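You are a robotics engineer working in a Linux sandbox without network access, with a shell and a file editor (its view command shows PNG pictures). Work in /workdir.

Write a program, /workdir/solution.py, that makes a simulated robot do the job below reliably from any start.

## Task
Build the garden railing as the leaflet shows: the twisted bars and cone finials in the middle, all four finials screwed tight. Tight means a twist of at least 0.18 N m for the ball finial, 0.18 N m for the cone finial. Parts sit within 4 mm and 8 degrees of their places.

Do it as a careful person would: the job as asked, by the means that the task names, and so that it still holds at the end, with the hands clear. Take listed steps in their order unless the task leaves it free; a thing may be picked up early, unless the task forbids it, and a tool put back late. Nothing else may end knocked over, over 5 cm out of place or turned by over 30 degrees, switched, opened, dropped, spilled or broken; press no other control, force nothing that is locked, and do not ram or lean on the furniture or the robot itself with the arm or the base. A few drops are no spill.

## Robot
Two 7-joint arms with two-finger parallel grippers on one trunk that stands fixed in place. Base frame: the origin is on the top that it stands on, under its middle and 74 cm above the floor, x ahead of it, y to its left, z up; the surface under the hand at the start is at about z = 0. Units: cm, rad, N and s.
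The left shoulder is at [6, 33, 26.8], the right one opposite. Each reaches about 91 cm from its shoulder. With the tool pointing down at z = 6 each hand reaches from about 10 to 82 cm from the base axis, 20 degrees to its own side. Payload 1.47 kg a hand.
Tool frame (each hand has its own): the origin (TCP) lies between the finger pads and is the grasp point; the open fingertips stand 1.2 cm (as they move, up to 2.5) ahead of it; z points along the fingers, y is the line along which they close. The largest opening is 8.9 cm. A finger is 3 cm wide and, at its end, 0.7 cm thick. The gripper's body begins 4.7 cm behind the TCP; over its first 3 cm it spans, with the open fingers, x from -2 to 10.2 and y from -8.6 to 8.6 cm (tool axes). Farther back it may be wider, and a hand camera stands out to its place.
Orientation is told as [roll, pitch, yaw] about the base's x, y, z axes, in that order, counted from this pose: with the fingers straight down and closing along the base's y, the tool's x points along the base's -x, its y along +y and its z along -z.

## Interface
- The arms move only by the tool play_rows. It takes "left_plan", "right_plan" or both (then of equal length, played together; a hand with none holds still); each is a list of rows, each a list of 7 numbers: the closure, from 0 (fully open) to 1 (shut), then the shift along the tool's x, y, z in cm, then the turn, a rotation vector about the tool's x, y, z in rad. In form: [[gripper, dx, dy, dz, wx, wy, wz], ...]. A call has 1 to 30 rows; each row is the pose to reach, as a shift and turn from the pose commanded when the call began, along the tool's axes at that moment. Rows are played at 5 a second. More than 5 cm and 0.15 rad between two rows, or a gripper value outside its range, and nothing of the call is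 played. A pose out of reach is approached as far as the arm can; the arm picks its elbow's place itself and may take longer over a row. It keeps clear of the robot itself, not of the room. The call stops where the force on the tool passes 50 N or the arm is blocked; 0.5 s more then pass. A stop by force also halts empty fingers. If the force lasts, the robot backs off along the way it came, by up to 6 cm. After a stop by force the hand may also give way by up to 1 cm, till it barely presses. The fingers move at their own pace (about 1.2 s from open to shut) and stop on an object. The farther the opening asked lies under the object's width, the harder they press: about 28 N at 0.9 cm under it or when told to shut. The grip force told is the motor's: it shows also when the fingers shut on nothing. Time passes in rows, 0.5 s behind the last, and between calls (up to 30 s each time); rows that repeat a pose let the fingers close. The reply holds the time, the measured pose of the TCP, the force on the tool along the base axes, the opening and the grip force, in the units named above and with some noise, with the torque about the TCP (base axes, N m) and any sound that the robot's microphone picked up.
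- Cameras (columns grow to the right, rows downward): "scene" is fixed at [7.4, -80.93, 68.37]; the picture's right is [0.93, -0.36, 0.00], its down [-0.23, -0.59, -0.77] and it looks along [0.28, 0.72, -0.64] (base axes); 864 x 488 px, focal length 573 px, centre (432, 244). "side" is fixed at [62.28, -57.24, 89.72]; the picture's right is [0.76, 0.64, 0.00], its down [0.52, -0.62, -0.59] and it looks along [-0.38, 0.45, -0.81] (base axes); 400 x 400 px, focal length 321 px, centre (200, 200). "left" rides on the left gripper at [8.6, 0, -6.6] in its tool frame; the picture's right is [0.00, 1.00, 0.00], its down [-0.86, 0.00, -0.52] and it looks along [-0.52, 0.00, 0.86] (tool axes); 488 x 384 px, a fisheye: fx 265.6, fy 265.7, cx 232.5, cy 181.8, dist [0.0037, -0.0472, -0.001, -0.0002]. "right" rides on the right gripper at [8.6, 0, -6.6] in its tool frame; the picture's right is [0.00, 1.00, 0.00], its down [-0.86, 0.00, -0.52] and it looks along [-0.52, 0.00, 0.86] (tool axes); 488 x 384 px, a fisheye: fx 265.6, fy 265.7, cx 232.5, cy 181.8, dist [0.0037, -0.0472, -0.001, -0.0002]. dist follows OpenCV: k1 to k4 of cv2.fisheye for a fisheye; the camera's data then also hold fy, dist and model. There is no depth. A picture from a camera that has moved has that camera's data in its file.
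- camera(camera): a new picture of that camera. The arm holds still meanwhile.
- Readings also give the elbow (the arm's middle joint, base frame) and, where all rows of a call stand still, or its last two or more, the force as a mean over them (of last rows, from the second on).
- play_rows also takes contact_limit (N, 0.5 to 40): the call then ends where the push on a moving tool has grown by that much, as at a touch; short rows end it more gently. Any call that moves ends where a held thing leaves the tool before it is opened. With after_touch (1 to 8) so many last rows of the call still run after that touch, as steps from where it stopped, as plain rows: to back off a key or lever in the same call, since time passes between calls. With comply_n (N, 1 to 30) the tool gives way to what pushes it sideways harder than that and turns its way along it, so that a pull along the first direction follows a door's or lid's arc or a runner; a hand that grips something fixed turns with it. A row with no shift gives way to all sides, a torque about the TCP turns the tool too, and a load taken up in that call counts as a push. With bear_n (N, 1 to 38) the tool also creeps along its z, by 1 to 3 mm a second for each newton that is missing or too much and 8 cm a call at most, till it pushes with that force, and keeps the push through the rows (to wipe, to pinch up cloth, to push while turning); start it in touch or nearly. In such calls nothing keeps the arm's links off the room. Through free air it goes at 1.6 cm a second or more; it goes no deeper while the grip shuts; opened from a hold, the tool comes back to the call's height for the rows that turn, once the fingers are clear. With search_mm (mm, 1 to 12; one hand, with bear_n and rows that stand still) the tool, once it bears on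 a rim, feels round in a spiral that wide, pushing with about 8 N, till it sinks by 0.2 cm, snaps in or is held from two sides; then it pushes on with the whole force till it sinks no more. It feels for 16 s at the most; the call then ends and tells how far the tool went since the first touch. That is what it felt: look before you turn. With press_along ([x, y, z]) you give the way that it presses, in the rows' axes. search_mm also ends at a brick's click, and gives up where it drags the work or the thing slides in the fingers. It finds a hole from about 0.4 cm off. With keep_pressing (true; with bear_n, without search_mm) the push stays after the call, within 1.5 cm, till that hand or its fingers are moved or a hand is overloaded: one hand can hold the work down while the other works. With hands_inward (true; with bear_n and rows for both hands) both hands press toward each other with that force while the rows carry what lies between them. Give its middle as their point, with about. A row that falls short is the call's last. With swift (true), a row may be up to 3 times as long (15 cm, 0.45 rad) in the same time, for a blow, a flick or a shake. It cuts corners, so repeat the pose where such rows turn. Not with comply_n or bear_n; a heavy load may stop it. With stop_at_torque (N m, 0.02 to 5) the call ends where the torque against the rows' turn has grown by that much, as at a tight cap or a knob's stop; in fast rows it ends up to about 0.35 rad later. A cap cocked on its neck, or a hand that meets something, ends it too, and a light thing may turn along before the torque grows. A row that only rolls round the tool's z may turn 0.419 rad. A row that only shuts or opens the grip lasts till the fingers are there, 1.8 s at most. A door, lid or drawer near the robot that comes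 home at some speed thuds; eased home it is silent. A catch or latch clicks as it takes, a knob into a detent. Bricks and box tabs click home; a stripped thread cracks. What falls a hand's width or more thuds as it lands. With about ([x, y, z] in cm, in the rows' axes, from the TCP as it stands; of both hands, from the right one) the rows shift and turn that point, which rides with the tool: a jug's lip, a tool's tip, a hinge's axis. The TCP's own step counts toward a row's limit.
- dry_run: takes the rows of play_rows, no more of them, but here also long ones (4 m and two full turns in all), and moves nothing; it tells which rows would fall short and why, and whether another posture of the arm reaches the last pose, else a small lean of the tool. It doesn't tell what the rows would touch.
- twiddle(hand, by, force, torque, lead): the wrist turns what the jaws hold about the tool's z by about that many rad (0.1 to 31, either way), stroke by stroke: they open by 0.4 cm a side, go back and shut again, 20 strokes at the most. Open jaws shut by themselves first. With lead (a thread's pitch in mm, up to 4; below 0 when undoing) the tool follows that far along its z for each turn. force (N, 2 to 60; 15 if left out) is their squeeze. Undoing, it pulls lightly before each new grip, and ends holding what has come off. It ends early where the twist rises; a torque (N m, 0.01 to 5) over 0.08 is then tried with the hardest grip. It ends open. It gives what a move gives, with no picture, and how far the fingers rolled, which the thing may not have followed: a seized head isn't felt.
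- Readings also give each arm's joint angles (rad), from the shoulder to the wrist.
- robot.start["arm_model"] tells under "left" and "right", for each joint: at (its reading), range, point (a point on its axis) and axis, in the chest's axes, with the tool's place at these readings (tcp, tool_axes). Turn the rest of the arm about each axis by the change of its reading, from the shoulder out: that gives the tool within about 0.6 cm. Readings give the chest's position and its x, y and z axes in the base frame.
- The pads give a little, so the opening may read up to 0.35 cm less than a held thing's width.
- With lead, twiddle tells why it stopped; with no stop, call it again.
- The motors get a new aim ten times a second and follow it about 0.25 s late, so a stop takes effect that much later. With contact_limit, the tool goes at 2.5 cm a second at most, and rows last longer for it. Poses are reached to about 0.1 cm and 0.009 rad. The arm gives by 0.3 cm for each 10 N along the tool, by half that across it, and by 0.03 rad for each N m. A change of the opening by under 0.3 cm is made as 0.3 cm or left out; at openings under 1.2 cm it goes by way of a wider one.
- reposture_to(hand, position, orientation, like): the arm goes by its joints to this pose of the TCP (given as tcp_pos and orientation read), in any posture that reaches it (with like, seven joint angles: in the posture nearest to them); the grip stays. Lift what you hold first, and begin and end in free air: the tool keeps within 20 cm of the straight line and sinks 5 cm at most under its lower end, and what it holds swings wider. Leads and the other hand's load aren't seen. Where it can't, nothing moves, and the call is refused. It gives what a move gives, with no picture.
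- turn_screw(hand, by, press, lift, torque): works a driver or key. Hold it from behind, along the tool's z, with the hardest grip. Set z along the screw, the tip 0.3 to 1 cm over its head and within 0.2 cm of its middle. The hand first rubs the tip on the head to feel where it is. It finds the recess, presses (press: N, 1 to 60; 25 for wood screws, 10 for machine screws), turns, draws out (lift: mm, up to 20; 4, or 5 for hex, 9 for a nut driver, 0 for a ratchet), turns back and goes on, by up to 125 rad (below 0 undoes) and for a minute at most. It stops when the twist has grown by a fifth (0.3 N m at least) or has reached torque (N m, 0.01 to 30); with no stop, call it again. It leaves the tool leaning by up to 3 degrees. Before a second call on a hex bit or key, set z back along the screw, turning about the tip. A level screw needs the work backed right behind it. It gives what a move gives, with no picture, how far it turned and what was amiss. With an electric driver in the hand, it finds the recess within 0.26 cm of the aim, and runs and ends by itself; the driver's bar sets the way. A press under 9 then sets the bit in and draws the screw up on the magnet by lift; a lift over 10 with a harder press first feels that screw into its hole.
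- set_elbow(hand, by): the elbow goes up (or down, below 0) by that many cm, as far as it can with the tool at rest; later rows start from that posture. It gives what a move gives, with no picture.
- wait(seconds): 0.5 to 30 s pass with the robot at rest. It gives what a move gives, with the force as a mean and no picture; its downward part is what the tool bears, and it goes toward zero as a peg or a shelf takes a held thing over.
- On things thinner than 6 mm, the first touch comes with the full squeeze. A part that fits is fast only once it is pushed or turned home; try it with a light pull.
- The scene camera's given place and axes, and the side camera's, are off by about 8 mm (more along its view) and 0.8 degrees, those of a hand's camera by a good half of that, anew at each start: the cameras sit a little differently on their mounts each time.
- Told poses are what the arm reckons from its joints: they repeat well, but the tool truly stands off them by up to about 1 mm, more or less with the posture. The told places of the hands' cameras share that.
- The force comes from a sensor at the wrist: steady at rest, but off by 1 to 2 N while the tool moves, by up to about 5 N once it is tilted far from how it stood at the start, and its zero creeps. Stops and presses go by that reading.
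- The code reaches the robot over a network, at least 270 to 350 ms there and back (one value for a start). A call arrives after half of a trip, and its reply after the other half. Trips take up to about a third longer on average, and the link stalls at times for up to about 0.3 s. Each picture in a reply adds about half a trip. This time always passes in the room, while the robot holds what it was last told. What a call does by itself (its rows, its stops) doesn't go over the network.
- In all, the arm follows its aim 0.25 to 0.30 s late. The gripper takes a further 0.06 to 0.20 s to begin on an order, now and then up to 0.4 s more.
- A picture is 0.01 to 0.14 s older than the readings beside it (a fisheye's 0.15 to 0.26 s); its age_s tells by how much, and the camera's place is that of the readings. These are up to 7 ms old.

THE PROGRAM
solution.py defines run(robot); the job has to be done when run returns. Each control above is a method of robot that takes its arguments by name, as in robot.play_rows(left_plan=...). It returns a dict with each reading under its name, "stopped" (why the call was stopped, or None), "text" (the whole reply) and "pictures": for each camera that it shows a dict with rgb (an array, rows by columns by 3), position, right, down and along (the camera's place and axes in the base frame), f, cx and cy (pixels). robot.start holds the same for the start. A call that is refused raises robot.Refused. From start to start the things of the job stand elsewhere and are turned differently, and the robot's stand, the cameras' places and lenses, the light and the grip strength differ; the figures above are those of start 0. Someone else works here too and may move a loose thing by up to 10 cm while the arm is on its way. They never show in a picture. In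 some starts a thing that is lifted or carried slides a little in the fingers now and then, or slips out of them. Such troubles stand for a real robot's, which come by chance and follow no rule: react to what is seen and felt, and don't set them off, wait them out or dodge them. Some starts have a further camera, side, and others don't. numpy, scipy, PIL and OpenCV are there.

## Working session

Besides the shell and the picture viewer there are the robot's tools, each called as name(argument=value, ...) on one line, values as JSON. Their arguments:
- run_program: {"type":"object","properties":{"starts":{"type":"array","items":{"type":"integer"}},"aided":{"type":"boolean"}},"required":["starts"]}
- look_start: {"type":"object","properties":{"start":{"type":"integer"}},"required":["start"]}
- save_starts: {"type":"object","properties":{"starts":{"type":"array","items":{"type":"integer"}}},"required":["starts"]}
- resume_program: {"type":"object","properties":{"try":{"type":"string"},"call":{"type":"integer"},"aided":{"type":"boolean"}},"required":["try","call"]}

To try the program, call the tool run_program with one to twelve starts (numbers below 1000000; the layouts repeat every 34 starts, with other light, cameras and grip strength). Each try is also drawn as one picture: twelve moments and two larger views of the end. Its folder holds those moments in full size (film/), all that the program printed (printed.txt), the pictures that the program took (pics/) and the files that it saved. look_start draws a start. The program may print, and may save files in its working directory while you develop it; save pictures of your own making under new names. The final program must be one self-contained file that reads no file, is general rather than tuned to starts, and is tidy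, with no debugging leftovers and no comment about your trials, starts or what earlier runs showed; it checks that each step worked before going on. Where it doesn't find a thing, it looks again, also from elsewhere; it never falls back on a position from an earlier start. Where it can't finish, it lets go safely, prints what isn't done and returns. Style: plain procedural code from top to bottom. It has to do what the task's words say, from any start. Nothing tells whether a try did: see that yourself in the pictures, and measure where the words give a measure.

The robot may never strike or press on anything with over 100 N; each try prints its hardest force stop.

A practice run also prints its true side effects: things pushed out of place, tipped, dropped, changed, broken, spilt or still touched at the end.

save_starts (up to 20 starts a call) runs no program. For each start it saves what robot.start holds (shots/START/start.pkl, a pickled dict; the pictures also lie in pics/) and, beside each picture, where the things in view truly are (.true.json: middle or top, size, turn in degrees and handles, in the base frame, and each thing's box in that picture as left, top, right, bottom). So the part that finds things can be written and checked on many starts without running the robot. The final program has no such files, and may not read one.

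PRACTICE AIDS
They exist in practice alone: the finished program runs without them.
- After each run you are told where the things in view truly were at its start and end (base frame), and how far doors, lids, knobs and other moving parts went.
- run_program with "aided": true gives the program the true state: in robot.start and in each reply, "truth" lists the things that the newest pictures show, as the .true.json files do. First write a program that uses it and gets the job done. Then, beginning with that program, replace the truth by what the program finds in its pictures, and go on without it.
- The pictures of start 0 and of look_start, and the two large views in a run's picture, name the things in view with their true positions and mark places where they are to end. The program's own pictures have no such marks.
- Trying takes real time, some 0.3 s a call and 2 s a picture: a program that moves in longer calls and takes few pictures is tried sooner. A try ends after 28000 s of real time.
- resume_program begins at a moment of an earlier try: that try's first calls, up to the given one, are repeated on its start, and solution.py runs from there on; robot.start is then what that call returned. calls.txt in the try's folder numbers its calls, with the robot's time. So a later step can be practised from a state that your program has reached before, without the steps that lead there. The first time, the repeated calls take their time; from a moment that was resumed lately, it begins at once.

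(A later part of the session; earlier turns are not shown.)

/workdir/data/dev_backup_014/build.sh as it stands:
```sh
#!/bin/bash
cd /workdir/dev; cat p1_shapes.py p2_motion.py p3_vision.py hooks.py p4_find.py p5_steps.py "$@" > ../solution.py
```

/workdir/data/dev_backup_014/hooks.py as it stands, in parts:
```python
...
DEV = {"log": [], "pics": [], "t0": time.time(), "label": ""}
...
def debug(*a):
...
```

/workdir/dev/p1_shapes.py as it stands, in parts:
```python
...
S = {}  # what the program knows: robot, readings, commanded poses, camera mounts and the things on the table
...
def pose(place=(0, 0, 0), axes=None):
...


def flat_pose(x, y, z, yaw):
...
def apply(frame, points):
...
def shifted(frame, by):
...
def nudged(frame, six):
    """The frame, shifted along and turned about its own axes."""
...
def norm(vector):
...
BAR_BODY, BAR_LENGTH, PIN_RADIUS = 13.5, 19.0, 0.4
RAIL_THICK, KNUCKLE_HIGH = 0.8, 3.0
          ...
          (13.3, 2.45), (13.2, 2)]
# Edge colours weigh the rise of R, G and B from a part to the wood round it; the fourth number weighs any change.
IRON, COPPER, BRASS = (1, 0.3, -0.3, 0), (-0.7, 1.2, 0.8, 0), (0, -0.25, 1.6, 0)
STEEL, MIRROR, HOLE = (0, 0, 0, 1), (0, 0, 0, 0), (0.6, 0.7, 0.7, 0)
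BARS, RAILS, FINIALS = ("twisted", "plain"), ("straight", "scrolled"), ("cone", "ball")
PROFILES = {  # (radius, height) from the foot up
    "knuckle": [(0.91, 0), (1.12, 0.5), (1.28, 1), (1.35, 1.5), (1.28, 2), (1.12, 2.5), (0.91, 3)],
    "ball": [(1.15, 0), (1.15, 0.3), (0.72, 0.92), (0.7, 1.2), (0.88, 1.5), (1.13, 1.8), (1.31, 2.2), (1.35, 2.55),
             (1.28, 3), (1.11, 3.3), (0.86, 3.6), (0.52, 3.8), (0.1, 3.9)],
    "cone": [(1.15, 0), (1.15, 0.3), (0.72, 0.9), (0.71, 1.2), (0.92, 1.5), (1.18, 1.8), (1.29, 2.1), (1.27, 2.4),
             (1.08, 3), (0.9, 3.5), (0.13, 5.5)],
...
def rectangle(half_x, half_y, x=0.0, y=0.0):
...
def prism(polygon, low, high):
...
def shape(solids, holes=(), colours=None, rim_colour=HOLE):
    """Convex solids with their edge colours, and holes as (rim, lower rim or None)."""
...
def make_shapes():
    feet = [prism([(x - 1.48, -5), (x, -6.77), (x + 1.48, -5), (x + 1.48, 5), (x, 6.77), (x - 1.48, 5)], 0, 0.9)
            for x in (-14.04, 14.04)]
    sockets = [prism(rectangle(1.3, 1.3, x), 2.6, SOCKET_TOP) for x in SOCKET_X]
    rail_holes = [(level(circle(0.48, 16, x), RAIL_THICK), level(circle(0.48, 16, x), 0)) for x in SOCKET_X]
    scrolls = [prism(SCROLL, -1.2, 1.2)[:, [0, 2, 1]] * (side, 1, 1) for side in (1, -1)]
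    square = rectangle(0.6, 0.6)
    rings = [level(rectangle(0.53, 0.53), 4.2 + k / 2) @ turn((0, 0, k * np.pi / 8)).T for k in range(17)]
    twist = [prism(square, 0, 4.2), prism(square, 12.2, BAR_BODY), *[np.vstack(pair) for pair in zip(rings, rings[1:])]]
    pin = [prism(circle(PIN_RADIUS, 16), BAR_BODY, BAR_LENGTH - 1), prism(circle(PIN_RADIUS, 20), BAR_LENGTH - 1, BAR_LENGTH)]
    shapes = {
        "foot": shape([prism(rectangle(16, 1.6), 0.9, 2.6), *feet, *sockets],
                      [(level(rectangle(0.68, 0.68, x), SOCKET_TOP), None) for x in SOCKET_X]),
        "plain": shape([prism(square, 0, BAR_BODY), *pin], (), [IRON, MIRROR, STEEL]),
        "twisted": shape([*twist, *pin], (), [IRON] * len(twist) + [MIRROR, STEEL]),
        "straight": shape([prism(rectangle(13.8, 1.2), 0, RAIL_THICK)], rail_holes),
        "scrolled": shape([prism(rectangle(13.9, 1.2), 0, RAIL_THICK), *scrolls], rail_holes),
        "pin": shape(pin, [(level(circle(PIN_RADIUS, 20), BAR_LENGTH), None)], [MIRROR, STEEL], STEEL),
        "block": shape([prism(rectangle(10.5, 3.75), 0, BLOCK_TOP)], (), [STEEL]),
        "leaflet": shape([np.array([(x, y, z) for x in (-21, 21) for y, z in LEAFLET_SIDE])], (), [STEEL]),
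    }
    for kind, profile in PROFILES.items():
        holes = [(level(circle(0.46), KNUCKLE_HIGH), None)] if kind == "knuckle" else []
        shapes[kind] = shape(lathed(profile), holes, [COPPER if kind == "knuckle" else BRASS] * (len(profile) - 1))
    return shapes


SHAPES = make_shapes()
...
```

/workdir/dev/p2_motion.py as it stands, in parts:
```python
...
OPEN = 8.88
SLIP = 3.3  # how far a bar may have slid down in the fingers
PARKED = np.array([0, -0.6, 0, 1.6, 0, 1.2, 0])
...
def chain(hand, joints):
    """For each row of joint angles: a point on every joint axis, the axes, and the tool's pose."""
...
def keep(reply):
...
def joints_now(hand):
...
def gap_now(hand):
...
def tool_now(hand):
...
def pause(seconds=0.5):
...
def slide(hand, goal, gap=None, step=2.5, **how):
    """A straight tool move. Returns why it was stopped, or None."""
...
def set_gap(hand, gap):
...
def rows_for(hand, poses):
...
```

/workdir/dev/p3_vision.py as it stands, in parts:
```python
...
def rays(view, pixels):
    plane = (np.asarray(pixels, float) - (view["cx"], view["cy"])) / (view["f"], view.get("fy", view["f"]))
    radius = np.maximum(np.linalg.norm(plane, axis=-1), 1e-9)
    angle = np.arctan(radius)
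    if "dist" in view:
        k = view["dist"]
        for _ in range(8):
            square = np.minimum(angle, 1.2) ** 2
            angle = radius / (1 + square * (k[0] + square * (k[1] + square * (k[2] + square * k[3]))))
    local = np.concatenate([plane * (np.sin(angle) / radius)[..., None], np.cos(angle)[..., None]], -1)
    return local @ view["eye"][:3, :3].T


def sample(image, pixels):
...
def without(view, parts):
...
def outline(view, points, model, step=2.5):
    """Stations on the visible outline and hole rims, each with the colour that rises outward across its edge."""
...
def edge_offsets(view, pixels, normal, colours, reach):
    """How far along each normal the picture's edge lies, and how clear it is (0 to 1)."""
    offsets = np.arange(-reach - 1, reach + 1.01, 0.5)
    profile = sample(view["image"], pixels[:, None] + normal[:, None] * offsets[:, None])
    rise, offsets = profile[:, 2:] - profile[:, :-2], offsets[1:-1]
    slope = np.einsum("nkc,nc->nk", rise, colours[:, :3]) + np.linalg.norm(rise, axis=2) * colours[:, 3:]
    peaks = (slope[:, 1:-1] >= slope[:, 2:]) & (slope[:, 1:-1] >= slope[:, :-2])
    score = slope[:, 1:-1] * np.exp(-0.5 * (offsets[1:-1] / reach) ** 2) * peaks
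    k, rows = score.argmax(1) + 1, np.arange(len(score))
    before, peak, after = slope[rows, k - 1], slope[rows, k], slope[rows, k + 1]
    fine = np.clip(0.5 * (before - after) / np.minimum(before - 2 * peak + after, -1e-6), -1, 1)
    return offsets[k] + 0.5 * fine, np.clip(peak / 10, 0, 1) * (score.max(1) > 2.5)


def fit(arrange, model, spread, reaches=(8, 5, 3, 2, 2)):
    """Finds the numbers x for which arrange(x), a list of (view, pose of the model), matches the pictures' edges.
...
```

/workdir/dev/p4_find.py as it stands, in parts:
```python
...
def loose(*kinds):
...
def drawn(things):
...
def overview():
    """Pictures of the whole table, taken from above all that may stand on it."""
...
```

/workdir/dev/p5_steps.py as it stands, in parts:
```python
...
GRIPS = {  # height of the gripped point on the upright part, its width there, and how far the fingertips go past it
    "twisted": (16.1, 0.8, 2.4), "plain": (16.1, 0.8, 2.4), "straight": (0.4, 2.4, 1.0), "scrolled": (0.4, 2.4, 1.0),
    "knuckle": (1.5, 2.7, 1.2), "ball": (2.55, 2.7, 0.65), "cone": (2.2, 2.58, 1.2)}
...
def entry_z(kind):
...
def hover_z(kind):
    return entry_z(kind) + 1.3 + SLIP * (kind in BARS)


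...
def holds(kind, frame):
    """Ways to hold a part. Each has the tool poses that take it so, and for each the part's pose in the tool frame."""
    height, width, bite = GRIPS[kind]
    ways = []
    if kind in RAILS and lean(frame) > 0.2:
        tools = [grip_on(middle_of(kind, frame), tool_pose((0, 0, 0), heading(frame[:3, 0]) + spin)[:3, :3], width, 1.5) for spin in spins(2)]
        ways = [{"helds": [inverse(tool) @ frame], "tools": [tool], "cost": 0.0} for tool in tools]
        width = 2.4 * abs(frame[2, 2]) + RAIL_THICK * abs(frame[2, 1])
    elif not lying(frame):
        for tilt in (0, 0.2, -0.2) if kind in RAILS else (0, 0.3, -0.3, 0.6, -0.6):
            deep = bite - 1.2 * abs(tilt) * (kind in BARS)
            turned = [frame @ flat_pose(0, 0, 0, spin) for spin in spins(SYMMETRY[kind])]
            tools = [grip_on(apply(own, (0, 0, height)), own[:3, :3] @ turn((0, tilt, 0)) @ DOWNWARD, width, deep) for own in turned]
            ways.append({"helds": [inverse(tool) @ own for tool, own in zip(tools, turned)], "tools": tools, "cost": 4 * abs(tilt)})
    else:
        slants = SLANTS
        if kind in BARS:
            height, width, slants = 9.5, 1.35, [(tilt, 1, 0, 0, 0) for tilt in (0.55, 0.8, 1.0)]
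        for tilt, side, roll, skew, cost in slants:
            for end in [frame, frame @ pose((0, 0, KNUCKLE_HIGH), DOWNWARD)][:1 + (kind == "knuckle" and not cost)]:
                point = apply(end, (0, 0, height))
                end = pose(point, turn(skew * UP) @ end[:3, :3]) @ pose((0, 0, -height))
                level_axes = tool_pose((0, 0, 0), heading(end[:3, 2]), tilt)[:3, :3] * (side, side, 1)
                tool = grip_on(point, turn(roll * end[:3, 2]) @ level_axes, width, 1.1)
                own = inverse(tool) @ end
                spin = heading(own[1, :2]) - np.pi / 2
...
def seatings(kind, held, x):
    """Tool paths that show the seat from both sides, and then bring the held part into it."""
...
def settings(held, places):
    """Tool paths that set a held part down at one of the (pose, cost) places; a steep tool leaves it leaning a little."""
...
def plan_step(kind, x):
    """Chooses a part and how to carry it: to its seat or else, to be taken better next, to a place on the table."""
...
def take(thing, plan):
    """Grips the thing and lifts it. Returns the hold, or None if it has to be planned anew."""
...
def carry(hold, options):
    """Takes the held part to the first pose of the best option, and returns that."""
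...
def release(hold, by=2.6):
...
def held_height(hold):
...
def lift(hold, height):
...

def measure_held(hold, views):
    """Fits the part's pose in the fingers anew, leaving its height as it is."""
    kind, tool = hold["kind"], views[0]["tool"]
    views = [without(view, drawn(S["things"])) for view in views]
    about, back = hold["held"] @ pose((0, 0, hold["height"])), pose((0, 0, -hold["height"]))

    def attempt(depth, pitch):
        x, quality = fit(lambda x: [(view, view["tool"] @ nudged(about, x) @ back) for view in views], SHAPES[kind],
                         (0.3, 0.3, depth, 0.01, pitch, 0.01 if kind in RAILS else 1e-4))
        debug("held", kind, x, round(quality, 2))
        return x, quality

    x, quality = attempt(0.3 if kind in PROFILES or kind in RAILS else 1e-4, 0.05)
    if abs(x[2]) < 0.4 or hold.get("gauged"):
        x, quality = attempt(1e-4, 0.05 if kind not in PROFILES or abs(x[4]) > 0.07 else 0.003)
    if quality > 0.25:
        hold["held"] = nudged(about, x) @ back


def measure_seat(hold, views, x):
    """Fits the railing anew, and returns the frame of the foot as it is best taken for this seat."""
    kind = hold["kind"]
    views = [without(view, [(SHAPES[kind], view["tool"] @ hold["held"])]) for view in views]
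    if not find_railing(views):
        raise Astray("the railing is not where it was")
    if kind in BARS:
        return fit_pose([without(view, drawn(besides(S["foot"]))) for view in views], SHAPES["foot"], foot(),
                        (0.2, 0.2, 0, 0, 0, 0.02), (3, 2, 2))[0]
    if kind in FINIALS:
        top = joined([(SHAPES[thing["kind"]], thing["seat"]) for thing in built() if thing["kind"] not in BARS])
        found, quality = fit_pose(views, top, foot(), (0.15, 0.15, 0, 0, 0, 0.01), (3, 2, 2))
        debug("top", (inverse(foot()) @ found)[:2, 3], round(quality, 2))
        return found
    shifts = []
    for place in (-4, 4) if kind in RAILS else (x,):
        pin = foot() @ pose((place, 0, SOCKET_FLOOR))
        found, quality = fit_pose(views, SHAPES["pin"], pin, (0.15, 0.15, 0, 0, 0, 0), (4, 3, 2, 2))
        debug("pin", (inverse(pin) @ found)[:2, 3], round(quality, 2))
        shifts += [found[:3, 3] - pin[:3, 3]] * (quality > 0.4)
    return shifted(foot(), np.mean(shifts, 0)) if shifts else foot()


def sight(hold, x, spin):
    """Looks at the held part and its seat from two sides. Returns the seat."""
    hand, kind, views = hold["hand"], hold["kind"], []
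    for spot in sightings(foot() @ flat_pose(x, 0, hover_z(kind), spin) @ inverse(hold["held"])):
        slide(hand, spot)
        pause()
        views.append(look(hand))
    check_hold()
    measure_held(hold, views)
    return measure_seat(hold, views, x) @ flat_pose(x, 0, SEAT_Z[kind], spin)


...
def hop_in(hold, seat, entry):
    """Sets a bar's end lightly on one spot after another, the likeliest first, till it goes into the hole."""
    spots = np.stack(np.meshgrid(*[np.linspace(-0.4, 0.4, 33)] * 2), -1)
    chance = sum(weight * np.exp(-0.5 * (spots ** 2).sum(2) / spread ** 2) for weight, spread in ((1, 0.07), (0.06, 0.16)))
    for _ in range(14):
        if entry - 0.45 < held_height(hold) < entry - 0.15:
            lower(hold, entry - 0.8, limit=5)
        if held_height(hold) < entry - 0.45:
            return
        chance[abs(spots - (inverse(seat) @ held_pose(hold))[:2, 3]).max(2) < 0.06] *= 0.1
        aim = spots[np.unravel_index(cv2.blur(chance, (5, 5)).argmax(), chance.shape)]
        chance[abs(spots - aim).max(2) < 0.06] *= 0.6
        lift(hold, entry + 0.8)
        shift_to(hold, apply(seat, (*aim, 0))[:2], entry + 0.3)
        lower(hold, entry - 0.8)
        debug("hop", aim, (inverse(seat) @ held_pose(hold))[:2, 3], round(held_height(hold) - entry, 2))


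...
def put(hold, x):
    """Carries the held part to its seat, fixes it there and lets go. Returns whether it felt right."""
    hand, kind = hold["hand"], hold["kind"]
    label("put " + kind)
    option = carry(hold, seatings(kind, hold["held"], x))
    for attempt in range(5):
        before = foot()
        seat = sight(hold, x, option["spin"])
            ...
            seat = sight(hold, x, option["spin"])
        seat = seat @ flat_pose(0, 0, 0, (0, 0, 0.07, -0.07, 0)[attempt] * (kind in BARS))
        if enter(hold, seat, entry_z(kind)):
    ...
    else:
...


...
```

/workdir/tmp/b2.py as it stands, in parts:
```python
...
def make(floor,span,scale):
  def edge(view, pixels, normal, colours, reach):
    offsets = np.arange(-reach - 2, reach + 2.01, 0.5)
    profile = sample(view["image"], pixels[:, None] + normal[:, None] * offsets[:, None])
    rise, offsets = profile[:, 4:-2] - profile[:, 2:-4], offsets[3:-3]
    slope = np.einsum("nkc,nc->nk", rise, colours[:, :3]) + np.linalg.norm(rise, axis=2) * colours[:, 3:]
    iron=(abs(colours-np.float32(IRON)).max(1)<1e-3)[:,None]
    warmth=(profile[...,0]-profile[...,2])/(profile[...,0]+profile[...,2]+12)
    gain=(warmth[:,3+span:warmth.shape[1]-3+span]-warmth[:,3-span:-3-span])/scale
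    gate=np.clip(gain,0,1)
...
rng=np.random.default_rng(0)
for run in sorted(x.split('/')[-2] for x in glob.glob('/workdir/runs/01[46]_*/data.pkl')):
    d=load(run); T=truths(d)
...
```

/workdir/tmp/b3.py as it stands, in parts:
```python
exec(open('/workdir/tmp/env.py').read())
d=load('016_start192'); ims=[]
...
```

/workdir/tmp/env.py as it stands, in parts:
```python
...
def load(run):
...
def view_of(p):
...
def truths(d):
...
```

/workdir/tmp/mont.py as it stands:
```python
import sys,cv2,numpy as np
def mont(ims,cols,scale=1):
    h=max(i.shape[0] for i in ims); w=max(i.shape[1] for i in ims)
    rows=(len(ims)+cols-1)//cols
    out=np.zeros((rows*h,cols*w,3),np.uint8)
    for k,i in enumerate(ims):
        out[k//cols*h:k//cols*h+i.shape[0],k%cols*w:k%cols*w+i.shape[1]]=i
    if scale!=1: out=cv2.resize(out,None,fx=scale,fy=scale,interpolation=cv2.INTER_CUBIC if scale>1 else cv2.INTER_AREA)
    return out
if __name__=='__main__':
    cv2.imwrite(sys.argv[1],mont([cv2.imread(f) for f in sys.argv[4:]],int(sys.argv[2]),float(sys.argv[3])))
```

View /workdir/tmp/a.png

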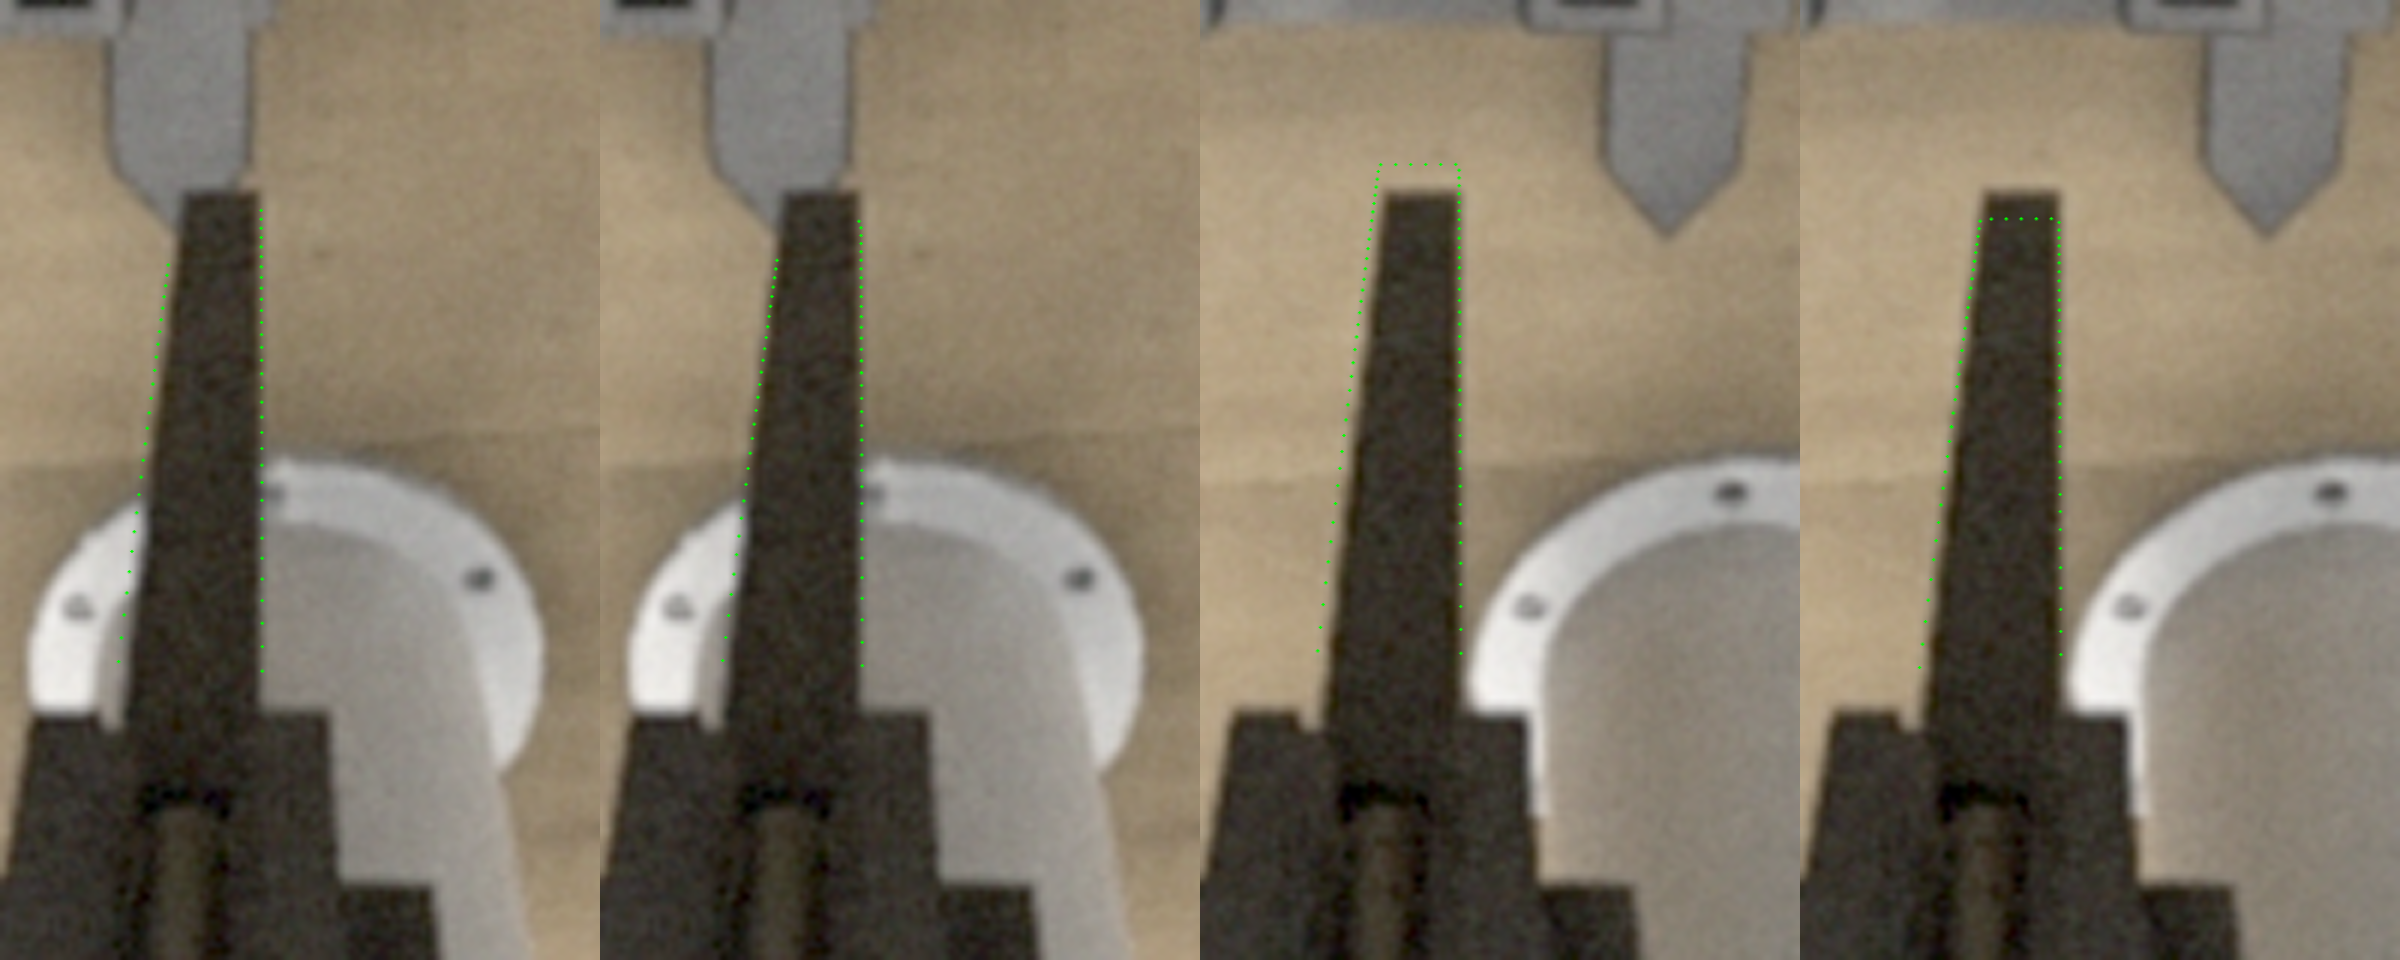

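```bash
cd /workdir; cat > tmp/b4.py <<'E'
exec(open('/workdir/tmp/env.py').read())
import glob
for run in sorted(x.split('/')[-2] for x in glob.glob('/workdir/runs/01[46]_*/data.pkl')):
    d=load(run)
    if run.endswith('136'): print([ (t['name'],t['size']) for t in truths(d)])
    P=[p for p in d['pics'] if p['label']=='put plain'][:2]
    if len(P)<2: continue
    S['mount'][P[0]['hand']]=P[0]['mount']; V=[view_of(p) for p in P]
    held=holds('plain',np.eye(4))[0]['helds'][0]
    if abs(V[0]['tool'][2,2])<.99: continue
    about,back=held@pose((0,0,16.1)),pose((0,0,-16.1))
    sq=rectangle(.56,.56); stub=shape([prism(sq,0,4),prism(sq,4,13.5)],(),[IRON,MIRROR])
    x,q=fit(lambda x:[(v,v['tool']@nudged(about,x)@back) for v in V],stub,(1e-4,1e-4,1e-4,.02,.05,1e-4))
    h=nudged(about,x)@back
    sq=rectangle(.6,.6); full=shape([prism(sq,0,13.5)])
    out=[]
    for v in V:
        pts=apply(v['tool']@h,full['points']); f,s,sh,px,n,c=outline(v,pts,full); off,w=edge_offsets(v,px,n,c,3)
        own=full['points'][f]*(1-sh)+full['points'][s]*sh
        row=[]
        for lo,hi in ((.3,3),(3,6),(6,9),(9,12)):
            m=(own[:,2]>lo)&(own[:,2]<hi)&(w>.5); L=m&(n[:,0]<0); R=m&(n[:,0]>0)
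            row.append(np.median(off[L])+np.median(off[R]) if L.any() and R.any() else np.nan)
        out.append(row)
    print(run,x[3:5],round(q,2),np.nanmean(out,0))
E
python3 tmp/b4.py 2>&1 | grep -v Warn
```

```text
[('foot rail', [32.0, 13.6, 4.6]), ('plain bar', [1.2, 1.2, 19.0]), ('copper knuckle', [2.7, 2.7, 3.0]), ('twisted bar', [1.5, 1.5, 19.0]), ('copper knuckle', [2.7, 2.7, 3.0]), ('twisted bar', [1.5, 1.5, 19.0]), ('copper knuckle', [2.7, 2.7, 3.0]), ('plain bar', [1.2, 1.2, 19.0]), ('copper knuckle', [2.7, 2.7, 3.0]), ('straight rail', [27.6, 2.4, 0.8]), ('scrolled rail', [31.2, 2.4, 3.2]), ('ball finial', [2.7, 2.6, 3.9]), ('cone finial', [2.7, 2.6, 5.5]), ('cone finial', [2.7, 2.6, 5.5]), ('ball finial', [2.7, 2.6, 3.9]), ('rail rest', [17.2, 10.0, 1.2]), ('railing leaflet', [42.0, 19.3, 26.5]), ('bar block', [21.0, 7.5, 4.0]), ('twisted bar', [1.5, 1.5, 19.0]), ('twisted bar', [1.5, 1.5, 19.0]), ('twisted bar', [1.5, 1.5, 19.0]), ('twisted bar', [1.5, 1.5, 19.0]), ('twisted bar', [1.5, 1.5, 19.0]), ('twisted bar', [1.5, 1.5, 19.0]), ('plain bar', [1.2, 1.2, 19.0]), ('plain bar', [1.2, 1.2, 19.0]), ('plain bar', [1.2, 1.2, 19.0]), ('plain bar', [1.2, 1.2, 19.0]), ('plain bar', [1.2, 1.2, 19.0]), ('plain bar', [1.2, 1.2, 19.0]), ('straight rail', [27.6, 2.4, 0.8]), ('straight rail', [27.6, 2.4, 0.8]), ('straight rail', [27.6, 2.4, 0.8]), ('copper knuckle', [2.7, 2.7, 3.0]), ('copper knuckle', [2.7, 2.7, 3.0]), ('copper knuckle', [2.7, 2.7, 3.0]), ('copper knuckle', [2.7, 2.7, 3.0]), ('copper knuckle', [2.7, 2.7, 3.0]), ('copper knuckle', [2.7, 2.7, 3.0]), ('copper knuckle', [2.7, 2.7, 3.0]), ('copper knuckle', [2.7, 2.7, 3.0]), ('copper knuckle', [2.7, 2.7, 3.0]), ('copper knuckle', [2.7, 2.7, 3.0]), ('copper knuckle', [2.7, 2.7, 3.0]), ('copper knuckle',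 [2.7, 2.7, 3.0]), ('scrolled rail', [31.2, 2.4, 3.2]), ('scrolled rail', [31.2, 2.4, 3.2]), ('scrolled rail', [31.2, 2.4, 3.2]), ('cone finial', [2.7, 2.6, 5.5]), ('cone finial', [2.7, 2.6, 5.5]), ('cone finial', [2.7, 2.6, 5.5]), ('cone finial', [2.7, 2.6, 5.5]), ('cone finial', [2.7, 2.6, 5.5]), ('cone finial', [2.7, 2.6, 5.5]), ('cone finial', [2.7, 2.6, 5.5]), ('ball finial', [2.7, 2.6, 3.9]), ('ball finial', [2.7, 2.6, 3.9]), ('ball finial', [2.7, 2.6, 3.9]), ('ball finial', [2.7, 2.6, 3.9]), ('ball finial', [2.7, 2.6, 3.9]), ('ball finial', [2.7, 2.6, 3.9]), ('ball finial', [2.7, 2.6, 3.9])]
014_start136 [ 0.003 -0.012] 0.82 [-0.622 -0.307 -0.309 -0.613]
014_start137 [-0.005  0.043] 1.0 [-1.59  -1.742 -1.583 -1.541]
014_start140 [ 0.002 -0.011] 0.78 [ 1.28  -0.523 -0.429 -0.874]
014_start141 [ 0.007 -0.012] 0.66 [ 0.251  0.025 -0.062  0.307]
014_start153 [ 0.002 -0.013] 0.84 [-0.485 -0.629 -0.624 -0.556]
014_start158 [-0.003 -0.016] 0.93 [-0.841 -0.983 -0.954 -0.929]
016_start170 [-0.004 -0.015] 0.91 [-0.287 -0.601 -0.222 -0.648]
016_start175 [ 0.003 -0.007] 0.84 [-0.064 -0.368 -0.295 -0.365]
016_start176 [-0.004 -0.016] 0.71 [-0.697 -0.523 -0.884 -0.908]
016_start180 [ 0.001 -0.027] 0.91 [-0.834 -0.67  -0.98  -0.997]
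016_start192 [ 0.002 -0.023] 0.94 [-0.542 -0.76  -0.837 -1.095]
016_start195 [ 0.    -0.004] 0.87 [-0.915 -0.834 -0.848 -1.125]
016_start201 [ 0.004 -0.01 ] 0.81 [-0.11  -0.36  -0.459 -0.723]
```

```bash
cd /workdir; cat > tmp/b5.py <<'E'
import pickle,glob,collections,numpy as np
C=collections.Counter()
for f in sorted(glob.glob('/workdir/runs/01[2-6]_*/data.pkl')):
    d=pickle.load(open(f,'rb')); seen=set()
    for e in [d['start']]+d['log']:
        for t in e.get('truth') or []:
            if t['foot_top_z'][0]<1.5 and ('knuckle' in t['name'] or 'finial' in t['name'] or 'scrolled' in t['name']):
                k=(t['name'],round(t['centre'][0]),round(t['centre'][1]),t['tilt'])
                if k not in seen: seen.add(k); C[t['name'],t['tilt'],t['centre'][2]]+=1
for k in sorted(C): print(k,C[k])
E
python3 tmp/b5.py | column -c 200; cat tmp/plan_all.py
```

```text
exec(open('/workdir/tmp/env.py').read())
T=pickle.load(open('/workdir/data/truth2.pkl','rb')); S0=pickle.load(open('/workdir/data/S_012_start136.pkl','rb'))
if sys.argv[1]=='noflip': del STANCES[5:]
def true_pose(t):
    k=KIND[t['name']]; y=np.radians(t['yaw']); R=turn((0,0,y))@turn((np.radians(t['tilt']),0,0))
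    if k in PROFILES: R=R@turn((0,0,np.pi/2))
    if k=='scrolled' and t['tilt']<10: R=turn((0,0,y))
    if k=='leaflet':
        R=turn((0,0,y)); R=R if R[:2,1]@np.array(t['centre'][:2])>0 else turn((0,0,y+np.pi))
    return pose(np.array(t['centre'])-R[:,2]*HALF[k],R)
def setup(s):
    S.clear(); S.update(S0,failed=[],dice=np.random.default_rng(0),parked=dict.fromkeys(HANDS,True),busy='left',closure=dict.fromkeys(HANDS,0.))
    S['things']=[{'kind':KIND[t['name']],'pose':true_pose(t)} for t in T[s] if t['name'] not in('rail rest','bar block')]
    for t in loose(*PROFILES):
        if not lying(t['pose']): t['pose'][2,3]=0
    bars=np.array([t['pose'][:3,3] for t in loose(*BARS)]); far=max(bars,key=lambda b:norm(b-bars.mean(0)))
    S['things'].append({'kind':'block','pose':flat_pose(*bars.mean(0)[:2],0,heading(far-bars.mean(0)))})
    r=of_kind('straight')[0]; S['things'].append({'kind':'rest','pose':flat_pose(*r['pose'][:2,3],0,heading(r['pose'][:3,0]))})
    S['foot']=of_kind('foot')[0]; P=np.array([t['centre'] for t in T[s]])
    S['edges']=(max(75,P[:,0].max()+12),min(P[:,1].min()-18,-70) if s!=17 else -49,max(P[:,1].max()+12,56) if s!=17 else 41); S['room']=fence(*S['edges'])
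if __name__=='__main__' and len(sys.argv)>2:
  for s in eval(sys.argv[2]):
    setup(s); out=[]; t0=time.time()
    for kind,x in STEPS:
        o=''
        try:
            for _ in range(4):
                thing,plan=plan_step(kind,x); tk=plan['takes'][0]; o+=f"{plan['hand'][0]}{'%.1f'%tk['room']*bool(tk['room']<.8)}{'t'*int(plan['cost'])}{'F'*bool(tk['flip'])}{'(%.0f)'%plan['score']*bool(plan['score']<3)}"
                if 'places' not in plan: break
                opt=roomy(choose(plan['hand'],settings(plan['takes'][0]['held'],plan['places']),plan['width']+1,skip=[thing],alone=True))[0]
                fr=opt['frame']; thing['pose']=flat_pose(*fr[:2, 3], 0, heading(fr[:3, 0])) if kind in RAILS else fr; o+='>' if lean(fr)>.2 else '^'
        except Stuck as e: thing=loose(kind)[0]; o+='NONE'+str(thing['pose'][:2,3].round())
        out.append(o+' |'*((kind,x) in [STEPS[k] for k in (3,4,8,9,11)])); thing['seat']=flat_pose(x,0,SEAT_Z[kind],0); move_foot(foot())
    print(s,' '.join(out),round(time.time()-t0),flush=True)bash: column: command not found
Exception ignored on flushing sys.stdout:
BrokenPipeError: [Errno 32] Broken pipe
```

```bash
cd /workdir; python3 tmp/b5.py | tr '\n' ';' | sed "s/copper //g; s/ finial//g; s/[()']//g"; cat tmp/mk_truth.py | head -30; python3 - <<'E'
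import pickle
d=pickle.load(open('/workdir/runs/016_start175/data.pkl','rb'))
for e in d['log']:
    if e.get('truth'):
        last=e['truth']
        for t in last:
            if 'knuckle' in t['name'] and t['tilt']>20: print(t); raise SystemExit
E
```

```text
ball, 0, 2.0 33;ball, 0, 3.1 1;ball, 2, 2.9 1;ball, 3, 2.8 1;ball, 10, 2.7 1;ball, 27, 2.4 1;ball, 60, 3.9 1;ball, 86, 1.3 1;ball, 87, 1.2 51;ball, 87, 1.3 1;ball, 87, 2.0 1;ball, 97, 2.1 1;cone, 0, 2.8 20;cone, 4, 3.6 1;cone, 5, 3.7 1;cone, 5, 4.0 1;cone, 101, 1.2 62;cone, 101, 2.0 1;cone, 101, 2.1 1;knuckle, 0, 1.5 153;knuckle, 23, 2.4 1;knuckle, 68, 1.4 1;knuckle, 68, 1.5 1;knuckle, 70, 1.4 4;knuckle, 71, 1.3 3;knuckle, 83, 1.4 1;knuckle, 90, 1.3 1;knuckle, 91, 1.3 1;knuckle, 109, 1.3 1;knuckle, 110, 1.4 1;scrolled rail, 0, 1.6 24;scrolled rail, 0, 2.8 9;scrolled rail, 4, 2.5 2;scrolled rail, 4, 3.2 1;scrolled rail, 5, 2.7 2;scrolled rail, 32, 2.0 1;scrolled rail, 40, 2.0 2;scrolled rail, 90, 1.8 1;scrolled rail, 91, 1.8 1;import json,glob,pickle,numpy as np,re
T={}
for s in range(34):
    out=[]
    src=[]
    for f in glob.glob(f'shots/{s}/pics/*.true.json'):
        j=json.load(open(f)); src+= j if isinstance(j,list) else j.get('things',[])
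    for f in glob.glob('runs/*/data.pkl'):
        m=re.search(r'start(\d+)',f)
        if int(m.group(1))%34==s and f[5:8] in('012',):
            d=pickle.load(open(f,'rb')); src+=[t for p in d['pics'][:8] for t in p['truth'] or []]
    for t in src:
        if not any(u['name']==t['name'] and np.linalg.norm(np.array(u['centre'])-t['centre'])<1 for u in out): out.append(t)
    T[s]=out
pickle.dump(T,open('data/truth2.pkl','wb'))
import collections
for s,v in T.items():
    c=collections.Counter(t['name'] for t in v)
    r=[t for t in v if t['name'] in('rail rest',)]; st=[t for t in v if t['name']=='straight rail'][0];sc=[t for t in v if t['name']=='scrolled rail'][0]
    print(s,len(v),c['bar block'],c['railing leaflet'],[(t['centre'],t['size'],t['yaw']) for t in r][:3],st['centre'],st['yaw'],st['tilt'],sc['centre'][2],sc['tilt'])
{'name': 'copper knuckle', 'centre': [9.8, -12.6, 1.4], 'size': [2.7, 2.7, 3.0], 'yaw': 117.0, 'tilt': 68, 'foot_top_z': [-0.9, 3.7]}
```

```bash
cd /workdir; cp -r dev dev_016; python3 - <<'E'
import re
def sub(f,a,b,n=1):
    s=open(f).read(); assert s.count(a)>=1,(f,a); s=s.replace(a,b) if n==0 else s.replace(a,b,n); open(f,'w').write(s)
p1,p2,p3,p4,p5=['dev/'+n for n in ('p1_shapes.py','p2_motion.py','p3_vision.py','p4_find.py','p5_steps.py')]
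sub(p1,'''# Edge colours weigh the rise of R, G and B from a part to the wood round it; the fourth number weighs any change.
IRON, COPPER, BRASS = (1, 0.3, -0.3, 0), (-0.7, 1.2, 0.8, 0), (0, -0.25, 1.6, 0)
STEEL, MIRROR, HOLE = (0, 0, 0, 1), (0, 0, 0, 0), (0.6, 0.7, 0.7, 0)''',
'''# Edge colours weigh the rise of R, G and B from a part to the wood round it, any change, and a change to a warmer hue.
IRON, COPPER, BRASS = (1, 0.3, -0.3, 0, 0), (-0.7, 1.2, 0.8, 0, 0), (0, -0.25, 1.6, 0, 0)
GLOSS, STEEL, MIRROR, HOLE = (0.2, 0.06, -0.06, 0, 0.48), (0, 0, 0, 1, 0), (0, 0, 0, 0, 0), (0.6, 0.7, 0.7, 0, 0)''')
sub(p1,'''RAIL_THICK)], rail_holes),
        "scrolled": shape([prism(rectangle(13.9, 1.2), 0, RAIL_THICK), *scrolls], rail_holes),''','''RAIL_THICK)], rail_holes, [GLOSS]),
        "scrolled": shape([prism(rectangle(13.9, 1.2), 0, RAIL_THICK), *scrolls], rail_holes, [GLOSS] * 3),
        "bar end": shape([prism(rectangle(0.57, 0.57), *span) for span in ((0, 3), (3, BAR_BODY))], (), [IRON, MIRROR]),''')
sub(p3,'''    offsets = np.arange(-reach - 1, reach + 1.01, 0.5)
    profile = sample(view["image"], pixels[:, None] + normal[:, None] * offsets[:, None])
    rise, offsets = profile[:, 2:] - profile[:, :-2], offsets[1:-1]
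    slope = np.einsum("nkc,nc->nk", rise, colours[:, :3]) + np.linalg.norm(rise, axis=2) * colours[:, 3:]
''','''    offsets = np.arange(-reach - 2, reach + 2.01, 0.5)
    profile = sample(view["image"], pixels[:, None] + normal[:, None] * offsets[:, None])
    warmth = (profile[..., 0] - profile[..., 2]) / (profile[..., 0] + profile[..., 2] + 12)
    warmer = np.clip((warmth[:, 6:] - warmth[:, :-6]) / 0.08, 0, 1)
    rise, offsets = profile[:, 4:-2] - profile[:, 2:-4], offsets[3:-3]
    slope = np.einsum("nkc,nc->nk", rise, colours[:, :3]) + np.linalg.norm(rise, axis=2) * (colours[:, 3:4] + colours[:, 4:] * warmer)
''')
sub(p2,'SLIP = 3.3 ','SLIP = 4.0 ')
sub(p5,'''"twisted": (16.1, 0.8, 2.4), "plain": (16.1, 0.8, 2.4),''','''"twisted": (12.85, 1.2, 0.63), "plain": (12.85, 1.2, 0.63),''')
sub(p5,'''    return entry_z(kind) + 1.3 + SLIP * (kind in BARS)''','''    return entry_z(kind) + 1.3 + SLIP * (kind in BARS) + 1.5 * (kind in RAILS)''')
sub(p5,'''            deep = bite - 1.2 * abs(tilt) * (kind in BARS)
''','')
sub(p5,'width, deep) for own','width, bite) for own')
sub(p5,'''            height, width, slants = 9.5, 1.35, [(tilt, 1, 0, 0, 0) for tilt in (0.55, 0.8, 1.0)]''','''            height, slants = 13.1 if kind == "twisted" else 10, [(tilt, 1, 0, 0, 0) for tilt in (0.55, 0.8, 1.0)]''')
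s=open(p5).read()
a=s.index('def measure_held'); b=s.index('def measure_seat')
s=s[:a]+'''def measure_held(hold, views):
    """Fits the part's pose in the fingers anew: how it has swung, and how it has slid unless that has been felt."""
    kind = hold["kind"]
    views = [without(view, drawn(S["things"])) for view in views]
    about, back = hold["held"] @ pose((0, 0, hold["height"])), pose((0, 0, -hold["height"]))

    def best(starts, depth, pitch):
        fits = []
        for slid, swung in starts:
            start = nudged(about, (0, 0, -slid, 0, swung, 0))
            x, quality = fit(lambda x: [(view, view["tool"] @ nudged(start, x) @ back) for view in views],
                             SHAPES["bar end" if kind in BARS else kind],
                             (*[0.1 if kind in BARS else 0.3] * 2, depth, 0.01, pitch, 0.01 if kind in RAILS else 1e-4))
            debug("held", kind, slid, swung, x, round(quality, 2))
            fits.append((quality - 0.01 * slid - 0.3 * abs(swung), x + (0, 0, -slid, 0, swung, 0), nudged(start, x) @ back))
        return max(fits, key=lambda entry: entry[0])

    if kind not in BARS:
        quality, x, held = best([(0, swung) for swung in (0, 0.15, -0.15)[:1 + 2 * (kind in RAILS)]], 0.3, 0.05)
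        if abs(x[2]) < 0.4 or hold.get("gauged"):
            quality, x, held = best([(0, x[4] * (kind in RAILS))], 1e-4, 0.05 if kind in RAILS or abs(x[4]) > 0.07 else 0.003)
    elif gap_now(hold["hand"]) < 1.0 and not hold.get("gauged"):
        quality, x, held = best([(slid, 0) for slid in (0, 1.5, 3, 4.5)], 1.0, 0.003)
    else:
        quality, x, held = best([(0, swung) for swung in (0, 0.05, -0.05, 0.12, -0.12, 0.2, -0.2)], 1e-4, 0.05)
    if quality > 0.25:
        hold["held"] = held


'''+s[b:]
open(p5,'w').write(s)
sub(p5,'''        slide(hand, spot)
        pause()''','''        if slide(hand, spot, contact_limit=6):
            lift(hold, held_height(hold) + 2)
        pause()''')
sub(p5,'''    for _ in range(14):
        if entry - 0.45 < held_height(hold) < entry - 0.15:''','''    for _ in range(8):
        if entry - 0.45 < held_height(hold) < entry - 0.1:''')
sub(p5,'''        seat = seat @ flat_pose(0, 0, 0, (0, 0, 0.07, -0.07, 0)[attempt] * (kind in BARS))''','''        seat = seat @ flat_pose(0, 0, 0, (0, 0, 0.1, -0.1, 0)[attempt] * (kind in BARS))''')
E
cat > dev/e8.py <<'E'


# ---- experiment: drop parts on their way and record where they end
import os
_swing = swing
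def swing(hand, joints):
    u = DEV.get("drop")
    if u is None or not S["hold"] or S["hold"]["hand"] != hand:
        return _swing(hand, joints)
    DEV["drop"] = None
    start = joints_now(hand)
    if u > 0:
        _swing(hand, start + (joints - start) * u)
    ahead = chain(hand, (start + (joints - start) * min(u + 0.1, 1.05))[None])[2][0]
    way = ahead[:3, 3] - S["aim"][hand][:3, 3]
    way = way / max(norm(way), 1e-6) * (3.5 if 0 < u < 0.85 else 0.01)
    rows = rows_for(hand, [shifted(S["aim"][hand], way * k) for k in (1, 2, 3)])
    for k, row in enumerate(rows):
        if k: row[0] = 1 - (S["hold"]["width"] + 1.0) / OPEN
    debug("DROP", S["hold"]["kind"], round(u, 2), tool_now(hand)[:3, 3])
    keep(S["robot"].play_rows(**{f"{hand}_plan": rows})); S["aim"][hand] = tool_now(hand)
    pause(1); set_gap(hand, 0)
    return False
def arm_drop():
    DEV["drop"] = float(np.clip(DEV["rng"].uniform(-0.15, 1.1), 0, 1))
_build_in = build_in
def build_in(kind, x):
    n = int(os.getcwd().split("start")[-1]) if "start" in os.getcwd() else int(abs(S["robot"].start["left_tcp_pos"][0]) * 100)
    DEV.setdefault("rng", np.random.default_rng(n))
    variant = n % 3
    if variant == 2 and kind in PROFILES: return
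    if kind in BARS and variant != 2 or kind == "straight" and variant == 1:
        return _build_in(kind, x)
    for _ in range(3):
        try:
            thing, plan = plan_step(kind, x)
            hold = take(thing, plan)
            if hold:
                arm_drop()
                carry(hold, settings(hold["held"], hold["places"]) if "places" in hold else seatings(kind, hold["held"], x))
                DEV["drop"] = None; release(hold); break
        except (Astray, Stuck) as e:
            debug("ASTRAY", e); break
    else: return
    DEV["drop"] = None; S["hold"] = None
    if not loose(kind): return
    DEV.setdefault("cases", []).append({"kind": kind, "x": x, "first": len(DEV["pics"]), "things": pickle.loads(pickle.dumps(S["things"]))})
    S["things"] = [t for t in S["things"] if t["pose"] is not None]
    overview()
    DEV["cases"][-1]["last"] = len(DEV["pics"]); S["cases"] = DEV["cases"]
E
dev/build.sh e8.py; python3 tmp/lint.py; python3 tmp/b2.py | grep -A1 -E "^(over|close|foot)" ; grep -n "cwd\|getcwd" -r runs/016_start170/printed.txt; ls runs/016_start170
```

```text
unused [] longest 282 lines 2082
calls.txt
data.pkl
film
film.png
log.txt
pics
printed.txt
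solution.pyTraceback (most recent call last):
  File "/workdir/tmp/b2.py", line 42, in <module>
    fr,q=fit_pose([v],SHAPES['foot'],true,(.5,.5,0,0,0,.03)); e.append(np.r_[fr[:2,3]-true[:2,3],q])
         ~~~~~~~~^^^^^^^^^^^^^^^^^^^^^^^^^^^^^^^^^^^^^^^^^^^
  File "<string>", line 815, in fit_pose
  File "<string>", line 788, in fit
  File "/workdir/tmp/b2.py", line 25, in edge
    return old(view,pixels,normal,np.where(iron,np.float32(w),colours),reach)
                                  ~~~~~~~~^^^^^^^^^^^^^^^^^^^^^^^^^^^^
ValueError: operands could not be broadcast together with shapes (463,1) (4,) (463,5) 
```

```bash
cd /workdir; sed -i "s/^V={.*/V={'old':old}/" tmp/b2.py; python3 tmp/b2.py
```

```text
over
old    29 mean [-0.007 -0.023 -0.07  -0.023  0.    -0.     0.785] rms [0.089 0.07  0.117 0.051 0.003 0.004] max [0.203 0.195 0.266 0.182] minq 0.7
close
old    30 mean [-0.011 -0.027  0.064 -0.008  0.001  0.001  0.85 ] rms [0.069 0.084 0.081 0.023 0.002 0.003] max [0.155 0.208 0.149 0.053] minq 0.72
foot
old    16 mean [0.056 0.044 0.827] rms [0.061 0.05 ] max [0.112 0.093 0.947] minq 0.19
```

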